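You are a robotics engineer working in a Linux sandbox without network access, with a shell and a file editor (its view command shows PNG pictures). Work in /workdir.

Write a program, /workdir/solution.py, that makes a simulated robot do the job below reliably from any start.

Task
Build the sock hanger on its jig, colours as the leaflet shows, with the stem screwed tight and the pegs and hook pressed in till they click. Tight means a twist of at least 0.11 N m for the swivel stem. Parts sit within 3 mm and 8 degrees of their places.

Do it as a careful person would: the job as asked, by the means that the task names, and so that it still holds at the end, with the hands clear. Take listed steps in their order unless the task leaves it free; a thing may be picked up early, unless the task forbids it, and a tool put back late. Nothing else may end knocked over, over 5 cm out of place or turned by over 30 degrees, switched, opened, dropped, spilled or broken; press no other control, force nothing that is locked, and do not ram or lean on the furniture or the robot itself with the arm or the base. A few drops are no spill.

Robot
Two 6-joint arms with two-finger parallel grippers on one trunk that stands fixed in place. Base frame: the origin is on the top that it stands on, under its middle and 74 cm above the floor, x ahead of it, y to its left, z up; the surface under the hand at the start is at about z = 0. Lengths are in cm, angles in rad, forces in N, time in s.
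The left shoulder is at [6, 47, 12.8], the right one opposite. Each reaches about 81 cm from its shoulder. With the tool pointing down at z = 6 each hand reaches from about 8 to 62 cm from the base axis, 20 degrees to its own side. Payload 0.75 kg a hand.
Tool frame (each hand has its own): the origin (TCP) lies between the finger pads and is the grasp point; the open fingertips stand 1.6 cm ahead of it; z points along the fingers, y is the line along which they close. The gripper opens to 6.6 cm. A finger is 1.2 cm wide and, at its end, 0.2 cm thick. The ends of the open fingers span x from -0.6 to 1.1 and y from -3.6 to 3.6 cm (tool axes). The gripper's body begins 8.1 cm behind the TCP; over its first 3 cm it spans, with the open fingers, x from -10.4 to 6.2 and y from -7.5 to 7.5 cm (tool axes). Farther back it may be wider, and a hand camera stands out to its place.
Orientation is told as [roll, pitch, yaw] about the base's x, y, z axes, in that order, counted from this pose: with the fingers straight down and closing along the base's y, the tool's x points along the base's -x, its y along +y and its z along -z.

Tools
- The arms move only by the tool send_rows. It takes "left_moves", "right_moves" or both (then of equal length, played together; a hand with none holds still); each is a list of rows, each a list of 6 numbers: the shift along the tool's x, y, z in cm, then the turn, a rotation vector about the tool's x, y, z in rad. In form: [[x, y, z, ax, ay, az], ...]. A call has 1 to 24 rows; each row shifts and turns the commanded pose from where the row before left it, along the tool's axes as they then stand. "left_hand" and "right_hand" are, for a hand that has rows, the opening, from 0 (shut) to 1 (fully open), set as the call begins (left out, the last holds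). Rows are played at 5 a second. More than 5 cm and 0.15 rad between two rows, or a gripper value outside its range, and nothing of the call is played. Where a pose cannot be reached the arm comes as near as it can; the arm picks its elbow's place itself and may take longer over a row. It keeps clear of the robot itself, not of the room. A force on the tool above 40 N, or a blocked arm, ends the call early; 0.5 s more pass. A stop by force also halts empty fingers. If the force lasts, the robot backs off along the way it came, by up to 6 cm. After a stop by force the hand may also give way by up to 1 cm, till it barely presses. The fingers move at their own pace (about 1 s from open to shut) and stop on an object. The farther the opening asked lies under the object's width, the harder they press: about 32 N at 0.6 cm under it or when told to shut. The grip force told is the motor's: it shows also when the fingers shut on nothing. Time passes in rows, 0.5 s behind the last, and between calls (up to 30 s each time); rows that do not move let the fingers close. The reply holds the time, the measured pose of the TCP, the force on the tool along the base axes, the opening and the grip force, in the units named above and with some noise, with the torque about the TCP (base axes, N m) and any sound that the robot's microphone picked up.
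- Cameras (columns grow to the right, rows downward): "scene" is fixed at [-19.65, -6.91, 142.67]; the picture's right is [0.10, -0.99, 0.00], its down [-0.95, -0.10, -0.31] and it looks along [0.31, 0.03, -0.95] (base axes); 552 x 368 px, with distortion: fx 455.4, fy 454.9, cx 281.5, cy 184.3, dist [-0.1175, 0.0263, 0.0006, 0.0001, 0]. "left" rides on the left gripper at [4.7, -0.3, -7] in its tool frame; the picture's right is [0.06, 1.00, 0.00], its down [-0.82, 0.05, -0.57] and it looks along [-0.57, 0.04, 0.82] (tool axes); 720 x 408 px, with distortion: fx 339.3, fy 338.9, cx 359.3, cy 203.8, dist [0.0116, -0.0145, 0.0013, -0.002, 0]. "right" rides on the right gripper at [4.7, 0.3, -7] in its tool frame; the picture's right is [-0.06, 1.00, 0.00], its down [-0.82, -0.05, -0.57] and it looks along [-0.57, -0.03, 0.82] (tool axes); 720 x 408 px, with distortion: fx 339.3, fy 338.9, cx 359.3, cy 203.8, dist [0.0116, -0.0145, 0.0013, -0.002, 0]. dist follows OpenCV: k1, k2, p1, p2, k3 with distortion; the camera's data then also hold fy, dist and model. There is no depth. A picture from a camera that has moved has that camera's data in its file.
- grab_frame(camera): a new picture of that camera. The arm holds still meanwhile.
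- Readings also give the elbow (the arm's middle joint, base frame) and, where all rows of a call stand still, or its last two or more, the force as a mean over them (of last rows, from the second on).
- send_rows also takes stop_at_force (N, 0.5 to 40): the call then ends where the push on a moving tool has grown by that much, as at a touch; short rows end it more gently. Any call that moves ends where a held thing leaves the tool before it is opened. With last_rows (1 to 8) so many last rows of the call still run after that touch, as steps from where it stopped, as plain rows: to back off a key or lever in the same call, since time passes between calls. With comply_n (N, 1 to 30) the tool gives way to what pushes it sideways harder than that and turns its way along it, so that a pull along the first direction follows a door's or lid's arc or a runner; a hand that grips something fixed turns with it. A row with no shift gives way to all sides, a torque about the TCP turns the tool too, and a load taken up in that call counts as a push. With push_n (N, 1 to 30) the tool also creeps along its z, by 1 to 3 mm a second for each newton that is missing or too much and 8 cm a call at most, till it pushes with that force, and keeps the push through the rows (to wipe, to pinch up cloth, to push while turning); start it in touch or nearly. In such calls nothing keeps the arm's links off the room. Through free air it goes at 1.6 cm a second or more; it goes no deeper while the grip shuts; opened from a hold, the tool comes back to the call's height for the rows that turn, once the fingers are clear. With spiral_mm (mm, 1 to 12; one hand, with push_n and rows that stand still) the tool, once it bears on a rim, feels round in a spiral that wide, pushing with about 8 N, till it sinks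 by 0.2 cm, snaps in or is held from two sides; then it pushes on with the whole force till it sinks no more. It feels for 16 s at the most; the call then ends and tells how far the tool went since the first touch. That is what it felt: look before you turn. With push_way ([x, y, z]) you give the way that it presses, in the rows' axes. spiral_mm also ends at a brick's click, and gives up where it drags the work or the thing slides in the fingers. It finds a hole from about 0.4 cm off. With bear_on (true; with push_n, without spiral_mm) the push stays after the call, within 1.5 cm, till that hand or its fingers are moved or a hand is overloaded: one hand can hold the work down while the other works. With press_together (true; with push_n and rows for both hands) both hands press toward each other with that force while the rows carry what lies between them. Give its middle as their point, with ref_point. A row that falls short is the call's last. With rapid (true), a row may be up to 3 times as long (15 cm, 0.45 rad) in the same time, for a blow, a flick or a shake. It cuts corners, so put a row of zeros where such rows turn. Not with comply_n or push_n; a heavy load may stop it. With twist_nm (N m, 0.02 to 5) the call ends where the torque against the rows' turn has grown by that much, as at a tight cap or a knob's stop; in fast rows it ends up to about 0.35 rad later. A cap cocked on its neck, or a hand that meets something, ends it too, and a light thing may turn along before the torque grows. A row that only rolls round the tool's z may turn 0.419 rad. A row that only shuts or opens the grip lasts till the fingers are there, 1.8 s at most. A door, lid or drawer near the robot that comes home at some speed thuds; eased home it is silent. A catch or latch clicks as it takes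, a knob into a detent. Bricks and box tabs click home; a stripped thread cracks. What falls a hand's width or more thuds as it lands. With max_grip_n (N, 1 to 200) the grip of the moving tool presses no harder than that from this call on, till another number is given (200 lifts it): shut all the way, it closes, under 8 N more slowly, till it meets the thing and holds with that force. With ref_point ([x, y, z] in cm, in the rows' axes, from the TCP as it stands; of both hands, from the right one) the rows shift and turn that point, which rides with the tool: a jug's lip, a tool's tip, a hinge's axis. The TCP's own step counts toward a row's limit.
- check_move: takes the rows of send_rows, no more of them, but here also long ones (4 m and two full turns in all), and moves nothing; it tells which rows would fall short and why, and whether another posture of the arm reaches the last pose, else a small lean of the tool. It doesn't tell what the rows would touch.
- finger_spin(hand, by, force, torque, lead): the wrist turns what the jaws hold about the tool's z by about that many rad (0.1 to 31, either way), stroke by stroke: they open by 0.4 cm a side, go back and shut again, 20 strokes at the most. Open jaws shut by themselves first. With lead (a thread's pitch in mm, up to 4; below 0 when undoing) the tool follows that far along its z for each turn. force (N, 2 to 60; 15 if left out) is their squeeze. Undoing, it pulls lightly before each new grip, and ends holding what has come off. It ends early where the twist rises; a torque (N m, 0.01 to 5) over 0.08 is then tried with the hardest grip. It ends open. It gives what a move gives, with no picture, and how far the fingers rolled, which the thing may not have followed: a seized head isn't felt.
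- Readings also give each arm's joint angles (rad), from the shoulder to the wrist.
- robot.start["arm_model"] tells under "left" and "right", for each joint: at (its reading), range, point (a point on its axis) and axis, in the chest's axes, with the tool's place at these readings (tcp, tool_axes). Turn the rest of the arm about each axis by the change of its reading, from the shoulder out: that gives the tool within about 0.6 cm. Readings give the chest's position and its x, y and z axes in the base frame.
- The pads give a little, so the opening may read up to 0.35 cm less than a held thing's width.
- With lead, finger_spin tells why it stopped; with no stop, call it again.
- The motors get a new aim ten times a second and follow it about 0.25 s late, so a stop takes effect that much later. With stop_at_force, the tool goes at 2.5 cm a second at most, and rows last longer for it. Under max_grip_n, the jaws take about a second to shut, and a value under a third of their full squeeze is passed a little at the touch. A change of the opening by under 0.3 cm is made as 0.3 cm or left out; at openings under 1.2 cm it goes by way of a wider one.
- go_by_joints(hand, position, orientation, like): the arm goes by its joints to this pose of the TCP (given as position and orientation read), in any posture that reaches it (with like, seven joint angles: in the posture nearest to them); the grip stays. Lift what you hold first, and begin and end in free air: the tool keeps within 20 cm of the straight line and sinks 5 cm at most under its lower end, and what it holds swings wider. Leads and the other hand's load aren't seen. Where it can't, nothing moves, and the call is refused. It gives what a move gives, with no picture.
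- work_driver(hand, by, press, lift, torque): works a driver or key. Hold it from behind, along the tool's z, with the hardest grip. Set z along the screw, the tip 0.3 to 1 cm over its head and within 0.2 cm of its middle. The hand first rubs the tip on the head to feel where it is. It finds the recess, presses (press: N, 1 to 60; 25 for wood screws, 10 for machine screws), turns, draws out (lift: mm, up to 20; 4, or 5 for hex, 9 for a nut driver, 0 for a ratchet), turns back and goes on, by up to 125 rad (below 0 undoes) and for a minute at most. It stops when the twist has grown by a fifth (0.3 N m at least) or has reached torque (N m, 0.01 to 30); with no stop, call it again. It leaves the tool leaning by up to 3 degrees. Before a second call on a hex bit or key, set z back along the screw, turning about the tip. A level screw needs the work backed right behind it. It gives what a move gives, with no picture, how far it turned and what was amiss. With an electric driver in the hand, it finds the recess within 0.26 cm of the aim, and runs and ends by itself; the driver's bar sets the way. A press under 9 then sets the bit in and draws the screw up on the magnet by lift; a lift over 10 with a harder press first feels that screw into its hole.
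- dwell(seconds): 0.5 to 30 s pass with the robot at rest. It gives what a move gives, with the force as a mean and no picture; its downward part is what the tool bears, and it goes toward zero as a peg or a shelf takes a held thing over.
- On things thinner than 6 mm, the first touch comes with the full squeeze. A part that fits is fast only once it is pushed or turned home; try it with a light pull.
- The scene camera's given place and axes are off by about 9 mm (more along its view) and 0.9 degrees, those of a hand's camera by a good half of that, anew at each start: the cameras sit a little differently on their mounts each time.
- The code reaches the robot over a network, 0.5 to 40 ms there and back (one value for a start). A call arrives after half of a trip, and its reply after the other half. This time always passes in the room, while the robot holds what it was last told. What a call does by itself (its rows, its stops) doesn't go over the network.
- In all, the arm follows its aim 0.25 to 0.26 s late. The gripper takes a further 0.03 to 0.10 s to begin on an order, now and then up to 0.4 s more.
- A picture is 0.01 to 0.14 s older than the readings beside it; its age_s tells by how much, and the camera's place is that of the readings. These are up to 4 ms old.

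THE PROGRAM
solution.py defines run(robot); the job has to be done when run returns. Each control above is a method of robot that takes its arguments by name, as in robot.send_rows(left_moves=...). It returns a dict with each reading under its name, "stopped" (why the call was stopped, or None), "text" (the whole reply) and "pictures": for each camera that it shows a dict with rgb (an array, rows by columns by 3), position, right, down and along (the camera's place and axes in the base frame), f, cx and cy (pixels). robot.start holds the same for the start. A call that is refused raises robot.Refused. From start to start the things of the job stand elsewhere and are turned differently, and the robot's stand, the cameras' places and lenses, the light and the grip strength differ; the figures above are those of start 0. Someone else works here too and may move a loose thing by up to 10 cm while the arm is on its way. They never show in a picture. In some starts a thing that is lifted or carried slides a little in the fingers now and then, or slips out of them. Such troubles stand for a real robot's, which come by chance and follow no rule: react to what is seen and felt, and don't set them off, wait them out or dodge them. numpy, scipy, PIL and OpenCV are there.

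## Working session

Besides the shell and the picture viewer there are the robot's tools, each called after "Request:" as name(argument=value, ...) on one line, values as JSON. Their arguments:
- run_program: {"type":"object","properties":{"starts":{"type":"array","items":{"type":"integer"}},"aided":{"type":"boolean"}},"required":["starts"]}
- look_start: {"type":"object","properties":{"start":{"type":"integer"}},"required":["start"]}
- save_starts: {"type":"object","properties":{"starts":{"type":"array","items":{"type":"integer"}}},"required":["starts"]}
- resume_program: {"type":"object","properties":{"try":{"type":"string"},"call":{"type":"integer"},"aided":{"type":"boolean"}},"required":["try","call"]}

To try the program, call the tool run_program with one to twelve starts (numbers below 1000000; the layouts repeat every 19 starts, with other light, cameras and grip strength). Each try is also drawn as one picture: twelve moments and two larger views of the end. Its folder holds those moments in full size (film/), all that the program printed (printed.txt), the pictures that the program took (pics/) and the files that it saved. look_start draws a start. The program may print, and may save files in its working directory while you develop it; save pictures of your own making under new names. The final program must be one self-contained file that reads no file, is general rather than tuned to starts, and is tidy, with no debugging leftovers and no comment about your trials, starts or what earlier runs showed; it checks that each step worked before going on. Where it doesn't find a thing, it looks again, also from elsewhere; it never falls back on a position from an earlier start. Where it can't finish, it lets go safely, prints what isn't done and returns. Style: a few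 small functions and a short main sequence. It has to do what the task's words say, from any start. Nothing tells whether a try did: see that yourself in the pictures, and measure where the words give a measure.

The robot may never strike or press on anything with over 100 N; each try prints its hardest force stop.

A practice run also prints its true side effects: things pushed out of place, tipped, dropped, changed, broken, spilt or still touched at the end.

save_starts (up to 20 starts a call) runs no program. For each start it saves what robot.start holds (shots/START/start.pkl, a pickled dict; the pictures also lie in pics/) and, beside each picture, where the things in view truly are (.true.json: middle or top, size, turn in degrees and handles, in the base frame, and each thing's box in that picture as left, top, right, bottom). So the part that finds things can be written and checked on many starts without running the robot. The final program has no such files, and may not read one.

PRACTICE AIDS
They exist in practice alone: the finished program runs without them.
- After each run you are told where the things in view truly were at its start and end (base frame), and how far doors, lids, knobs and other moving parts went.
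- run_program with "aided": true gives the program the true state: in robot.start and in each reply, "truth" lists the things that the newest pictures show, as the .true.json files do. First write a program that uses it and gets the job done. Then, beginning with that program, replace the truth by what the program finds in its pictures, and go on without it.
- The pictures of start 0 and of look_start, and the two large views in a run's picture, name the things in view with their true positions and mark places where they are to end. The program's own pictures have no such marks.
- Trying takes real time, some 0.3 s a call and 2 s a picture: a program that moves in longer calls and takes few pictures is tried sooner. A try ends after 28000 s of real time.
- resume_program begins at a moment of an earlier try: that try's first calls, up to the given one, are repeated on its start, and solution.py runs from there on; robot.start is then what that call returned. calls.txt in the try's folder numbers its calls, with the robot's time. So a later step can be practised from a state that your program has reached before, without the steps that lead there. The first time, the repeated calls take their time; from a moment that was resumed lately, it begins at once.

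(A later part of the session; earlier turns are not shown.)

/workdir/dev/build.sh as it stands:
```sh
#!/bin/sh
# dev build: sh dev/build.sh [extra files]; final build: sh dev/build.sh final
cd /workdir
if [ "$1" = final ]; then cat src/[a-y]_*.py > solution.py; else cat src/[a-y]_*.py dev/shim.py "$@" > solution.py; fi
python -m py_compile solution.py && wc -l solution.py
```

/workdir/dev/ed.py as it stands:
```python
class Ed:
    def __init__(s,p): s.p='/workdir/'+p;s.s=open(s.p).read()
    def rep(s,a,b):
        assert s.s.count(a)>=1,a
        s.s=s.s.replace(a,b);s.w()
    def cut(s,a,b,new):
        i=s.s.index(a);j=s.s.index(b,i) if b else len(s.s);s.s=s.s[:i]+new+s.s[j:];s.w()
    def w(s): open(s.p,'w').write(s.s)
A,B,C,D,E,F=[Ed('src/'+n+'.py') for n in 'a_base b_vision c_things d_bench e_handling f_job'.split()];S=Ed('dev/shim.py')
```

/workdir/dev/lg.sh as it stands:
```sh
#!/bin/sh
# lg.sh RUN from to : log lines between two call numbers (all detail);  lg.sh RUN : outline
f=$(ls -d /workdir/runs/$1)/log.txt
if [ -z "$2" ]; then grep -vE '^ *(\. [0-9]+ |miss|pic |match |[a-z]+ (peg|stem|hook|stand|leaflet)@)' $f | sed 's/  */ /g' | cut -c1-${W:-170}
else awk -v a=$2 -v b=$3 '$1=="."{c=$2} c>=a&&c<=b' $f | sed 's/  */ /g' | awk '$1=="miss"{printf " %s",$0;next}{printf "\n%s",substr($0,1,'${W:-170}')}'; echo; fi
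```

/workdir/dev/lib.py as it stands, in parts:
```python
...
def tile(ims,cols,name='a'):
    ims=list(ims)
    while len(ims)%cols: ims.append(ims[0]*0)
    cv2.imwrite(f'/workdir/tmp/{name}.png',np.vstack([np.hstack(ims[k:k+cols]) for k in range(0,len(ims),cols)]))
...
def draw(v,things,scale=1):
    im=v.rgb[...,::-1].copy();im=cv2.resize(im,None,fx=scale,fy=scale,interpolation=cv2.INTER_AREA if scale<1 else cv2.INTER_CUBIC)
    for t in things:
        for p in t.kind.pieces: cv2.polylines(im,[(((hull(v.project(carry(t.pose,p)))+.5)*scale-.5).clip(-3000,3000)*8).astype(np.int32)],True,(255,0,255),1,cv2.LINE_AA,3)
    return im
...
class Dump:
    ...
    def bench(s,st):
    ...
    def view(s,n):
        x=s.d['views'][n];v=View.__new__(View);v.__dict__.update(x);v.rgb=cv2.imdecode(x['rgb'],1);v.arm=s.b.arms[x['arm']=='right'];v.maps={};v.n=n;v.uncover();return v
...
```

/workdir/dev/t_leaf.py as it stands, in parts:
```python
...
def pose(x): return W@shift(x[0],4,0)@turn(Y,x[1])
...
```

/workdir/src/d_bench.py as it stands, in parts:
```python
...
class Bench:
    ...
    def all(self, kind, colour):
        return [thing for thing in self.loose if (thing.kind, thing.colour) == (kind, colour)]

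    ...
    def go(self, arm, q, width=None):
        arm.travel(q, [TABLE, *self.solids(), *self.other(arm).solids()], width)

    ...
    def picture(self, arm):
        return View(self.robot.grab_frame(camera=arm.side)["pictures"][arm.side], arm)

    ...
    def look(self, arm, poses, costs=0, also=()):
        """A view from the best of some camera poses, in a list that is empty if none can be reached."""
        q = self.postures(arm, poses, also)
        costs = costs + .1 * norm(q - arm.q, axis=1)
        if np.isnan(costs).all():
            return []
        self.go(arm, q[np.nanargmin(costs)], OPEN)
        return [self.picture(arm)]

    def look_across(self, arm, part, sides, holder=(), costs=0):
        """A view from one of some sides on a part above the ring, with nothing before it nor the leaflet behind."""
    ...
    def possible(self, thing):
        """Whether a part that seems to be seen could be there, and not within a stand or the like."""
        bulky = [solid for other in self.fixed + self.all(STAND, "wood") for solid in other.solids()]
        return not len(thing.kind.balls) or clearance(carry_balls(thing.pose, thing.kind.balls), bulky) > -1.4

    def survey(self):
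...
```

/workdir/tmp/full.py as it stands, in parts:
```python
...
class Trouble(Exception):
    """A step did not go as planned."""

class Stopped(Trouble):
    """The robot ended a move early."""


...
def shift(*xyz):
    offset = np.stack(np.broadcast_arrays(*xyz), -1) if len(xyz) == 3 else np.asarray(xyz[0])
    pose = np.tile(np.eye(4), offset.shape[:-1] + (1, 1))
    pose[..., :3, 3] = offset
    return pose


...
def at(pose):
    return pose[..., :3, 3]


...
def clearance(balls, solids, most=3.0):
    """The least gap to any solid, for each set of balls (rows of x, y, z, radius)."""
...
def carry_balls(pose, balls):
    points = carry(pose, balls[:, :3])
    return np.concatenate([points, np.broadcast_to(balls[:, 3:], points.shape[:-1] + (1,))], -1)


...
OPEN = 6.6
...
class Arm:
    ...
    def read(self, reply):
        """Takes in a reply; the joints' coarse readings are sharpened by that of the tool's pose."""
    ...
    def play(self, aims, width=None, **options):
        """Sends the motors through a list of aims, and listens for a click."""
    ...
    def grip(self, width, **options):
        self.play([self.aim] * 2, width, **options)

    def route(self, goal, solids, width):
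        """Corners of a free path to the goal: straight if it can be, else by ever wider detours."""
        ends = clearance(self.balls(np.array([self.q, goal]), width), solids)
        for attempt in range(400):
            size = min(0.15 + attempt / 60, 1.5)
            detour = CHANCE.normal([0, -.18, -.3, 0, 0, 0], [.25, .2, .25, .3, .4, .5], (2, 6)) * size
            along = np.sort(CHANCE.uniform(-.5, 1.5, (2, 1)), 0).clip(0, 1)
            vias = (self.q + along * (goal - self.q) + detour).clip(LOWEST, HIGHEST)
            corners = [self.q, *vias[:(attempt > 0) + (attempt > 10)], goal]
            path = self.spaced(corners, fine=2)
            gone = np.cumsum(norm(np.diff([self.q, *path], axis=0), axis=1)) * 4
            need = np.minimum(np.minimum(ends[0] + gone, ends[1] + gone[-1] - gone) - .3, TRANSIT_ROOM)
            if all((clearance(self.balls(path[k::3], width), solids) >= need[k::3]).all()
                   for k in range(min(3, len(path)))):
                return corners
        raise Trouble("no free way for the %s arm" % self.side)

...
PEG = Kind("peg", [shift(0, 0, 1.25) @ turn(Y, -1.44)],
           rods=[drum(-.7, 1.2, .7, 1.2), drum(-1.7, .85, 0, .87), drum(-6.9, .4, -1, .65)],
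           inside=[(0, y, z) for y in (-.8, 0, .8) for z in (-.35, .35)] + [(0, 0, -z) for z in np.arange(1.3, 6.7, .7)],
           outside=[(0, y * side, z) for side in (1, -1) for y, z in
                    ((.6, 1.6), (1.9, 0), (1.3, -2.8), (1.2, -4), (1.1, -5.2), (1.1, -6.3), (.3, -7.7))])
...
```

```bash
cd /workdir && W=200 sh dev/lg.sh 032_start2 748 756 | cut -c1-220;  W=200 sh dev/lg.sh 032_start2 848 860 | cut -c1-220; W=200 sh dev/lg.sh 032_start2 1012 1030 | cut -c1-220
```

```text
 . 748 1355.3 r 5 [ 21.03 -29.15 2.02] F [0.1, -0.9, 2.2] Tz 0.01 w 3.35 0.1 q [1.18 0.54 0.87]   miss [ 0.02 0.07 -0.13]
 . 749 1356.6 r 2 [ 20.95 -29.1 1.98] F [1.9, -0.3, 1.1] Tz 0.03 w 2.22 28.0 q [1.18 0.53 0.87] 
 > plan_lift right call 749 ev 209
 < plan_lift Move(right room 0.78 score 0.75 w2.22 to [ 21.33 -30.03 11.98] z[ 0.08 0.55 -0.83] q[ 0.48 -0.25 2.8 1.18 0.53 0.87] None) [ 0.38 -0.92 10. ] cpu 0.1
 . 750 1358.5 r 5 [ 21.04 -29.78 4.01] F [-0.4, 1.6, -2.9] Tz -0.02 w 2.22 28.4 q [0.98 0.62 1.07]   miss [-0.18 -0.03 0.03]
 . 751 1360.3 r 6 [ 21.22 -30.07 6.33] F [-0.5, 0.9, -2.1] Tz -0.03 w 2.22 28.1 q [0.84 0.72 1.22]   miss [-0.12 -0.04 -0.15]
 . 752 1361.9 r 5 [ 21.21 -30.13 11.99] F [-1.9, -0.1, -2.0] Tz -0.03 w 2.22 28.1 q [0.66 0.94 1.48]   miss [-0.12 -0.1 0.01]
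 < fetch right cpu 0.5
 > set_in right yellow peg(-8.1,8.1) call 752 ev 210
 > come_near right yellow peg(-8.1,8.1) call 752 ev 211
 . 753 1367.4 r 24 [26.44 3.97 26.52] F [-0.9, -4.9, -2.0] Tz -0.04 w 2.22 27.8 q [-0.07 0.88 0.69] 
 . 754 1369.8 r 9 [25.51 8.49 23.48] F [0.5, 5.9, 1.0] Tz -0.03 w 2.22 28.3 q [-0.3 0.66 0.45] 
 !! come_near Trouble('no free way for the left arm')
 !! set_in Trouble('no free way for the left arm')
!! mount Trouble('no free way for the left arm')
> clear_hands call 754 ev 212
 . 755 1374.0 r 2 [25.51 8.41 23.46] F [1.2, 4.4, 0.7] Tz -0.06 w 2.22 27.9 q [-0.3 0.65 0.45] 
 > lay_down right call 755 ev 213
 . 756 1379.4 r 22 [12.58 -0.44 12.54] F [0.0, 0.6, 1.2] Tz 0.05 w 2.22 27.8 q [0.63 1.13 1.77] 

 . 849 1528.0 l 2 [39.14 42.51 11.97] F [-1.1, 0.2, 0.2] Tz 0.03 w 2.22 0.1 q [-0.03 1.24 -0.95] 
 > take Move(left room 0.80 score 0.96 w2.2 to [39.19 42.58 1.84] z[-0. 0.01 -1. ] q[ 0.14 -0.01 1.96 -0.03 1.23 -0.96] yellow peg@[40.18 40.64 1.25][ 0.45 -0.88 0.13]) call 849 ev 236
 . 850 1530.3 l 8 [39.19 42.49 8.24] F [0.5, 0.8, 2.0] Tz -0.04 w 2.22 0.1 q [-0.03 1.11 -0.96]   miss [-0.03 -0.04 -0.09]
 . 851 1532.0 l 6 [39.21 42.45 5.97] F [0.7, -0.6, 2.3] Tz -0.01 w 2.22 0.0 q [-0.03 1.03 -0.96]   miss [-0. -0.09 0.14]
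 . 852 1533.6 l 5 [39.33 42.4 3.9 ] F [0.4, -0.4, 2.2] Tz 0.01 w 2.22 0.0 q [-0.03 0.97 -0.96]   miss [ 0.13 -0.16 0.07]
 . 853 1534.7 l 3 [39.14 42.43 3.89] F [3.1, -0.9, 0.6] Tz -0.02 w 2.22 0.0 q [-0.03 0.97 -0.96]   miss [-0.06 -0.13 0.05]
 . 854 1536.4 l 5 [39.57 42.36 2.7 ] F [-4.9, 2.4, 16.4] Tz -0.46 w 2.22 0.1 q [-0.02 0.9 -0.96]   miss [ 0.38 -0.21 0.86]
 . 855 1537.9 l 4 [39.65 42.34 2.66] F [-5.2, 3.0, 16.0] Tz -0.45 w 2.22 0.0 q [-0.02 0.9 -0.96]   miss [ 0.46 -0.24 0.82]
 . 856 1539.5 l 5 [39.61 42.32 2.65] F [-3.2, 1.0, 14.8] Tz -0.35 w 2.22 0.0 q [-0.02 0.9 -0.96]   miss [ 0.42 -0.26 0.82]
 . 857 1540.5 l 2 [39.61 42.32 2.65] F [-3.0, 0.9, 14.5] Tz -0.3 w 2.22 0.0 q [-0.02 0.9 -0.96] 
 . 858 1542.6 l 8 [38.83 42.63 11.6 ] F [-0.6, -0.1, -1.7] Tz 0.0 w 2.22 0.1 q [-0.03 1.23 -0.95]   miss [-0.41 0.13 -0.24]
 !! take Trouble('something is in the way of the left hand')
 !! fetch Trouble('something is in the way of the left hand')
!! mount Trouble('something is in the way of the left hand')
> clear_hands call 858 ev 237
 . 859 1545.2 l 10 [34.11 41.95 34.99] F [0.1, -0.6, -1.1] Tz 0.02 w 2.22 0.2 q [0. 1.71 0.01] 
 . 860 go_by_joints

 . 1013 1807.8 l 14 [44.6 -2.82 17.22] F [-4.8, 4.2, 0.3] Tz -0.04 w 2.22 28.3 q [ 1.39 0.88 -1.74]   miss [-0.01 -0.19 0.03]
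 < come_near view204 cpu 0.5
 > watch left view204 call 1013 ev 276
 pic 205 right call 1014 [ 62.25 -15.66 22.81]
 < watch yellow peg@[44.59 -3.56 17.11][0.01 0.01 1. ] hold [-0.15 0. 0.74] [-0.94 0. -0.35] TRUE-EST [-0. -0.09 -0.31] tilt 0/0 cpu 0.1
 . 1015 1809.3 l 4 [44.63 -2.82 17.2 ] F [1.7, -2.5, 1.8] Tz -0.03 w 2.22 27.9 q [ 1.4 0.87 -1.76]   miss [ 0.02 -0.17 0.38]
 . 1016 1810.6 l 4 [44.64 -2.79 17.11] F [2.0, -1.5, 1.0] Tz 0.03 w 2.22 28.4 q [ 1.4 0.87 -1.76]   miss [ 0.03 -0.13 0.29]
 . 1017 1812.0 l 4 [44.59 -2.78 17.02] F [0.4, -0.5, 0.9] Tz 0.05 w 2.22 28.3 q [ 1.39 0.88 -1.75]   miss [-0.02 -0.12 0.2 ]
 . 1018 1813.7 l 5 [44.65 -2.77 15.44] F [0.2, -0.9, 2.2] Tz -0.08 w 2.22 28.1 q [ 1.42 0.87 -1.79]   miss [ 0.03 -0.11 -0.13]
 . 1019 1815.0 l 3 [44.6 -2.74 15.36] F [3.4, -3.8, -2.3] Tz 0.06 w 2.22 28.0 q [ 1.41 0.87 -1.79]   miss [-0.02 -0.09 -0.21]
 . 1020 1816.2 l 3 [44.54 -2.68 15.21] F [5.2, -4.8, -1.8] Tz -0.05 w 2.22 28.5 q [ 1.42 0.87 -1.79]   miss [-0.07 -0.02 -0.36]
 . 1021 1817.5 l 4 [44.53 -2.67 15.32] F [1.6, -0.9, -1.4] Tz 0.03 w 2.22 27.5 q [ 1.42 0.87 -1.8 ]   miss [-0.08 -0.01 -0.25]
 . 1022 1818.7 l 3 [44.48 -2.71 15.43] F [-1.1, 0.5, -1.7] Tz 0.05 w 2.22 28.1 q [ 1.42 0.87 -1.79]   miss [-0.13 -0.05 -0.14]
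 . 1023 1820.7 l 5 [44.65 -2.66 14.72] F [1.8, -1.5, 0.6] Tz -0.09 w 2.22 27.8 q [ 1.44 0.86 -1.83]   miss [0.04 0. 0.4 ]
 . 1024 1822.0 l 4 [44.63 -2.7 14.7 ] F [0.7, -0.4, -0.4] Tz -0.04 w 2.22 28.2 q [ 1.45 0.86 -1.84]   miss [ 0.02 -0.04 0.38]
 . 1025 1823.4 l 4 [44.52 -2.66 14.41] F [-1.6, 1.0, 0.7] Tz 0.1 w 2.22 28.0 q [ 1.45 0.87 -1.84]   miss [-0.09 0. 0.09]
 > watch left view204 call 1025 ev 277
 pic 206 right call 1026 [ 62.25 -15.54 22.76]
 < watch yellow peg@[44.51 -3.38 15.04][-0. 0.01 1. ] hold [-0.84 0. 0.46] [-0.94 0. -0.35] TRUE-EST [ 0.06 -0.07 -1.04] tilt 1/0 cpu 0.1
 . 1027 1825.3 l 6 [44.52 -2.57 16.34] F [1.7, -0.7, -2.9] Tz 0.06 w 2.22 27.4 q [ 1.39 0.87 -1.75]   miss [-0.09 0.09 -0.48]
 > come_near left yellow peg(8.1,-8.1) call 1027 ev 278
 !! come_near Trouble('the yellow peg cannot be brought to its seat as it is held')
 !! set_in Trouble('the yellow peg cannot be brought to its seat as it is held')
!! mount Trouble('the yellow peg cannot be brought to its seat as it is held')
> clear_hands call 1027 ev 279
 . 1028 1826.2 l 2 [44.53 -2.58 16.38] F [0.4, -0.8, -3.1] Tz 0.01 w 2.22 27.9 q [ 1.39 0.87 -1.75] 
 > lay_down left call 1028 ev 280
 . 1029 1831.8 r 24 [ 40.43 -35.61 33.81] F [3.4, 1.4, 2.5] Tz -0.04 w 6.59 0.0 q [0.26 1.69 0.51] 
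 . 1030 1833.6 r 6 [ 34.46 -42.73 35.84] F [1.6, 0.6, 2.7] Tz -0.03 w 6.59 0.0 q [0.01 1.71 0.02] 
```

```bash
cd /workdir && cat dev/lib.py && cat dev/t_c5.py && cat dev/t_plan2.py | head -60; ls runs/032_start10
```

```text
import glob,pickle,time,sys,json
src=''.join(open(f).read() for f in sorted(glob.glob('/workdir/src/[a-y]_*.py')))
open('/workdir/tmp/full.py','w').write(src)
exec(compile(src,'/workdir/tmp/full.py','exec'))
np.set_printoptions(linewidth=200,suppress=True,precision=2)
class Rb: pass
def stub(s=0):
    r=Rb();r.start=pickle.load(open(f'/workdir/shots/{s}/start.pkl','rb'));return r
def tile(ims,cols,name='a'):
    ims=list(ims)
    while len(ims)%cols: ims.append(ims[0]*0)
    cv2.imwrite(f'/workdir/tmp/{name}.png',np.vstack([np.hstack(ims[k:k+cols]) for k in range(0,len(ims),cols)]))
def load(run,name='views.pkl',remask=True):
    d=pickle.load(open(sorted(glob.glob(f'/workdir/runs/{run}/{name}'))[-1],'rb'));r=stub(0);arms={}
    for side,a in d['arms'].items():
        arms[side]=Arm(r,side);arms[side].__dict__.update(a)
    V=[]
    for x in d['views']:
        v=View.__new__(View);v.__dict__.update(x);v.arm=A=arms[x['arm']];V.append(v);A.q=v.q
        if remask:
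            v.clear=np.pad(np.ones(np.subtract(v.size[::-1], 6), np.uint8), 3)
            for p in A.fingers(): v.hide(p)
    return V,arms,d
def truth(s):
    T={}
    for f in glob.glob(f'/workdir/shots/{s%19}/pics/*.true.json'):
        for t in json.load(open(f))['things']: T[(t['name'],tuple(t['centre']))]=t
    return list(T.values())
PAL=dict(blue=(255,120,0),red=(0,0,255),yellow=(0,255,255),white=(255,255,255),wood=(30,90,130),black=(160,0,160))
def draw(v,things,scale=1):
    im=v.rgb[...,::-1].copy();im=cv2.resize(im,None,fx=scale,fy=scale,interpolation=cv2.INTER_AREA if scale<1 else cv2.INTER_CUBIC)
    for t in things:
        for p in t.kind.pieces: cv2.polylines(im,[(((hull(v.project(carry(t.pose,p)))+.5)*scale-.5).clip(-3000,3000)*8).astype(np.int32)],True,(255,0,255),1,cv2.LINE_AA,3)
    return im
def scatter(x,y,g=None,title='',size=(300,250)):
    im=np.full((size[1],size[0],3),255,np.uint8);a,b=np.abs(x).max()*1.05+1e-9,np.abs(y).max()*1.05+1e-9
    cv2.line(im,(0,size[1]//2),(size[0],size[1]//2),(200,)*3);cv2.line(im,(size[0]//2,0),(size[0]//2,size[1]),(200,)*3);cv2.rectangle(im,(0,0),(size[0]-1,size[1]-1),(0,0,0))
    C=np.random.default_rng(0).integers(0,220,(500,3))
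    for k,(u,v) in enumerate(zip(x,y)): cv2.circle(im,(int((u/a+1)/2*size[0]),int((1-v/b)/2*size[1])),2,C[0 if g is None else int(g[k])].tolist(),-1)
    cv2.putText(im,'%s x%.3g y%.3g'%(title,a,b),(3,12),0,.42,(0,0,0));return im
KINDS={k.name:k for k in (PEG,STEM,HOOK,STAND,LEAFLET)}
class Dump:
    def __init__(s,run):
        s.d=d=pickle.load(open(glob.glob(f'/workdir/runs/{run}/dump.pkl')[0],'rb'));s.b=s.bench(d['state']);s.W=d['W'];s.ev=d['events']
    def bench(s,st):
        if isinstance(st,int): st=s.ev[st]['state']
        b=Bench(stub(0));T=lambda x:Thing(KINDS[x[0]],x[1],x[2].copy())
        b.ring=st['ring'];b.loose=[T(x) for x in st['loose']];b.unseen=UNSEEN if st['unseen'] else []
        b.placed={Seat(KINDS[x[2]],x[3],x[0],x[1]):T(x[2:]) for x in st['placed']}
        if b.ring is not None: b.fixed.append(Thing(JIG,None,b.ring))
        for a in b.arms:
            a.__dict__.update(st['arms'][a.side]);a.load=a.load and T(a.load)
        return b
    def view(s,n):
        x=s.d['views'][n];v=View.__new__(View);v.__dict__.update(x);v.rgb=cv2.imdecode(x['rgb'],1);v.arm=s.b.arms[x['arm']=='right'];v.maps={};v.n=n;v.uncover();return v
    def true(s,v,name):
        return [carry(s.W,np.array([t['centre']]))[0] for t in v.truth if t['name'].endswith(name)]
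def crop(v,p,im,size=(300,300),scale=1):
    c=v.project(np.array([p]))[0];M=np.array([[scale,0,size[0]/2-scale*c[0]],[0,scale,size[1]/2-scale*c[1]]]);return cv2.warpAffine(im,M,size,flags=cv2.INTER_CUBIC)
# replay check: t_c5.py RUN:ev,ev ...  -> before / after / colour map
exec(open('/workdir/dev/lib.py').read())
import os
if os.environ.get('P'): exec(open(os.environ['P']).read())
ims=[]
for a in sys.argv[1:]:
    run,ev,*col=a.split(':');D_=Dump(run)
    for e in map(int,ev.split(',')):
        b=D_.bench(e);v=D_.view(int(D_.ev[e]['args'][1][4:]));old=draw(v,[t for t in b.loose if t.kind is not LEAFLET])
        try: b.check(v)
        except Trouble as t: print(t)
        new=draw(v,[t for t in b.loose if t.kind is not LEAFLET]);v.uncover()
        for t in b.things():
            if t.kind is not PEG: t.hide_in([v])
        m=np.dstack([v.colour(col[0] if col else 'white')]*3);m[v.clear==0]=m[v.clear==0]//3+np.uint8([90,0,0])
        ims.append(cv2.resize(np.hstack([old,new,m]),None,fx=.7,fy=.7,interpolation=cv2.INTER_AREA))
tile(ims,1)
exec(open('dev/lib.py').read())
K={k.name:k for k in (PEG,STEM,HOOK,STAND,LEAFLET)}
for s in map(int,sys.argv[1:]):
    b=Bench(stub(0));th,b.ring=pickle.load(open(f'tmp/things{s}.pkl','rb'));b.loose=[Thing(K[k],c,P) for k,c,P in th];b.unseen=[];b.fixed.append(Thing(JIG,None,b.ring))
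    for a in b.arms: a.q=PARK
    seats=[Seat(PEG,c,*EYES[4*i+k][:2]) for i,c in enumerate(('red','white','yellow')) for k in range(4)]+[Seat(STEM,'black',0,0),Seat(HOOK,'blue',0,0)];line=[];t0=time.time()
    for seat in seats:
        if not b.all(seat.kind,seat.colour): continue
        try: act,m=plan_pick(b,b.all(seat.kind,seat.colour))
        except Trouble as e: line.append('FAIL');b.loose.remove(b.all(seat.kind,seat.colour)[0]);continue
        x='%s%.1f'%(act[0],m.room);b.loose.remove(m.part)
        if act=='push': x+=str((at(m.poses[4])[:2].round().tolist(),at(m.poses[-1])[:2].round().tolist()))
        if act=='take':
            heights = np.array([HOVER[seat.kind] + 2, HOVER[seat.kind], ENTERED[seat.kind]])
            paths = seat_pose(b, seat, heights) @ turn(Z, np.arange(0, 6.2, np.pi / 18))[:, None] @ inv(m.hold)
            mv = choose(b, [m.arm], paths, 4.4, b.solids())
            if mv is None or mv.room<.5: x+='(ins %s)'%(mv and round(mv.room,2))
        line.append(x);b.placed[seat]=Thing(seat.kind,seat.colour,seat_pose(b,seat,HOME[seat.kind]))
    print(s,round(time.time()-t0),' '.join(line),flush=True)
calls.txt
dump.pkl
film
film.png
log.txt
pics
printed.txt
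solution.py
```

```bash
cd /workdir && cat > dev/t_x1.py <<'EOF'
exec(open('/workdir/dev/lib.py').read())
D_=Dump('032_start10');b=D_.bench(197);a=b.arms[0]
q=np.array([0.6,0.51,1.23,.05,1.07,2.87])
# pose at block
b0=D_.bench(196)
for t in b0.loose: print(t,at(t.pose))
v=D_.view(166);print([ (t['name'],t['centre'],t.get('size'),t.get('turn')) for t in v.truth])
ims=[draw(v,b0.loose)]
D2=Dump('032_start2');b2=D2.bench(236);n=D2.ev[236]['view']-1;v=D2.view(n);print([ (t['name'],t['centre']) for t in v.truth]);ims.append(draw(v,b2.loose))
for t in b2.loose: print(t,at(t.pose), at(inv(D2.W)@t.pose@shift(0,0,-3.1)))
tile(ims,1)
EOF
OMP_NUM_THREADS=1 python dev/t_x1.py
```

```text
black stem [ 13.45 -47.94   1.3 ]
blue hook [ 38.   -27.17   8.9 ]
wood stand [ 29.67 -27.2    7.4 ]
wood stand [35.03 23.87  7.4 ]
white leaflet [63.34 -0.74 11.26]
yellow peg [ 42.93 -34.82   1.25]
yellow peg [ 15.75 -22.3    1.25]
yellow peg [51.57 12.72  1.25]
[('hanging peg', [42.6, 0.2, 6.1], [2.4, 2.4, 7.6], None), ('hanging peg', [19.4, 0.1, 6.0], [2.4, 2.4, 7.6], None), ('hanging peg', [31.0, -11.5, 6.0], [2.4, 2.4, 7.6], None), ('hanging peg', [31.0, 11.6, 6.0], [2.4, 2.4, 7.6], None), ('hanging peg', [43.5, -31.8, 0.9], [2.4, 2.4, 7.6], None), ('hanging peg', [49.3, 15.3, 0.8], [2.4, 2.4, 7.6], None), ('hanging peg', [12.5, -22.8, 0.8], [2.4, 2.4, 7.6], None), ('hanging peg', [39.1, 8.2, 6.0], [2.4, 2.4, 7.6], None), ('hanging peg', [35.3, -4.2, 6.0], [2.4, 2.4, 7.6], None), ('hanging peg', [26.7, -4.2, 6.0], [2.4, 2.4, 7.6], None), ('hanging peg', [35.2, 4.2, 6.0], [2.4, 2.4, 7.6], None), ('hanging peg', [26.8, 4.3, 6.0], [2.4, 2.4, 7.6], None), ('swivel stem', [42.9, 23.4, 10.5], [2.6, 2.6, 6.2], None), ('swivel hook', [37.8, -27.0, 12.1], [5.2, 2.2, 9.4], None), ('peg stand', [34.7,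 24.1, 4.3], [11.6, 22.0, 8.5], None), ('leaflet', [66.1, -0.3, 13.3], [42.0, 19.3, 26.5], None)]
[('hanging peg', [36.0, 16.5, 6.0]), ('hanging peg', [47.5, 4.8, 6.1]), ('hanging peg', [24.5, 4.8, 6.1]), ('hanging peg', [36.0, -6.5, 6.0]), ('hanging peg', [44.2, 13.0, 6.1]), ('hanging peg', [37.9, 43.5, 0.8]), ('hanging peg', [27.9, 13.1, 6.0]), ('hanging peg', [21.4, 43.5, 0.8]), ('hanging peg', [40.3, 0.7, 6.0]), ('hanging peg', [40.2, 9.3, 6.0]), ('hanging peg', [31.8, 0.8, 6.0]), ('swivel stem', [42.8, 31.9, 10.5]), ('swivel hook', [42.8, -22.0, 12.1]), ('peg stand', [34.5, 32.0, 4.3]), ('peg stand', [34.5, -22.0, 4.3]), ('hanger ring', [36.0, 5.0, 8.9])]
black stem [ 13.32 -50.01   3.7 ] [ 13.21 -49.98   0.6 ]
blue hook [ 43.24 -22.3    8.9 ] [ 42.91 -22.03   5.8 ]
wood stand [35.23 31.84  7.4 ] [34.48 32.04  4.3 ]
wood stand [ 34.87 -22.23   7.4 ] [ 34.55 -22.04   4.3 ]
white leaflet [69.5   9.41 11.26] [67.37  9.9   8.57]
yellow peg [22.81 40.44  1.25] [21.36 43.55  0.85]
yellow peg [40.18 40.64  1.25] [37.95 43.61  0.85]
```

View /workdir/tmp/a.png

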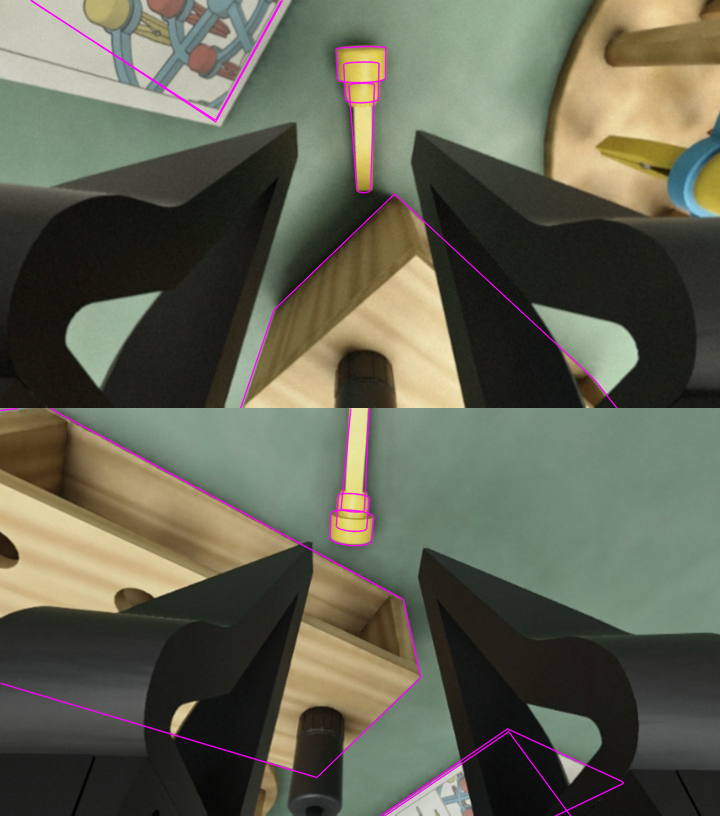

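```bash
cd /workdir && cat > tmp/e.py <<'EOF'
exec(open('/workdir/dev/ed.py').read())
A.rep('''        self.play([self.aim] * 2, width, **options)
''','''        for _ in range(2):
            with suppress(Stopped):
                return self.play([self.aim] * 2, width, **options)
''')
D.rep('''        return not len(thing.kind.balls) or clearance(carry_balls(thing.pose, thing.kind.balls), bulky) > -1.4
''','''        least = -1.4 if thing.kind is PEG else -.8
        return not len(thing.kind.balls) or clearance(carry_balls(thing.pose, thing.kind.balls), bulky) > least
''')
D.rep('''        costs = costs + .1 * norm(q - arm.q, axis=1)
        if np.isnan(costs).all():
            return []
        self.go(arm, q[np.nanargmin(costs)], OPEN)
        return [self.picture(arm)]
''','''        costs = costs + .1 * norm(q - arm.q, axis=1)
        for k in np.argsort(costs)[:np.isfinite(costs).sum()][:12:4]:
            with suppress(Trouble):
                self.go(arm, q[k], OPEN)
                return [self.picture(arm)]
        return []
''')
F.rep('tries=5','tries=8')
EOF
python tmp/e.py && sh dev/build.sh && OMP_NUM_THREADS=1 timeout 500 python dev/t_s5.py 033_start2 032_start10 2>&1 | tail -20
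```

```text
1479 solution.py
033_start2 2 missing [] [] stem 0.90 4.9s
033_start2 26 missing [] []  4.5s
033_start2 34 missing [('stem', 'black')] []  4.4s
033_start2 44 missing [] []  4.3s
033_start2 52 missing [] []  4.0s
032_start10 2 missing [] ['yellow peg [11.33 27.75  0.85] off 0.6'] stem 0.88 4.8s
032_start10 104 missing [] ['yellow peg [11.38 27.68  0.85] off 0.6'] stem 0.91 3.9s
032_start10 141 missing [] ['yellow peg [11.34 27.75  0.85] off 0.6'] stem 0.87 4.2s
032_start10 201 missing [] [] stem 0.91 3.1s
032_start10 252 missing [] [] stem 0.92 2.7s
032_start10 267 missing [] [] stem 0.91 2.8s
032_start10 292 missing [] [] stem 0.91 2.4s
032_start10 299 missing [] [] stem 0.90 2.5s
032_start10 306 missing [] [] stem 0.91 2.5s
032_start10 313 missing [] [] stem 0.93 2.4s
```

```bash
cd /workdir && cat > tmp/e.py <<'EOF'
exec(open('/workdir/dev/ed.py').read())
A.rep('''class Stopped(Trouble):
''','''class NoWay(Trouble):
    """No free path was found."""


class Stopped(Trouble):
''')
A.rep('raise Trouble("no free way','raise NoWay("no free way')
D.rep('''            with suppress(Trouble):
                self.go(arm, q[k], OPEN)''','''            with suppress(NoWay):
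                self.go(arm, q[k], OPEN)''')
EOF
python tmp/e.py && sh dev/build.sh
```

```text
1483 solution.py
```

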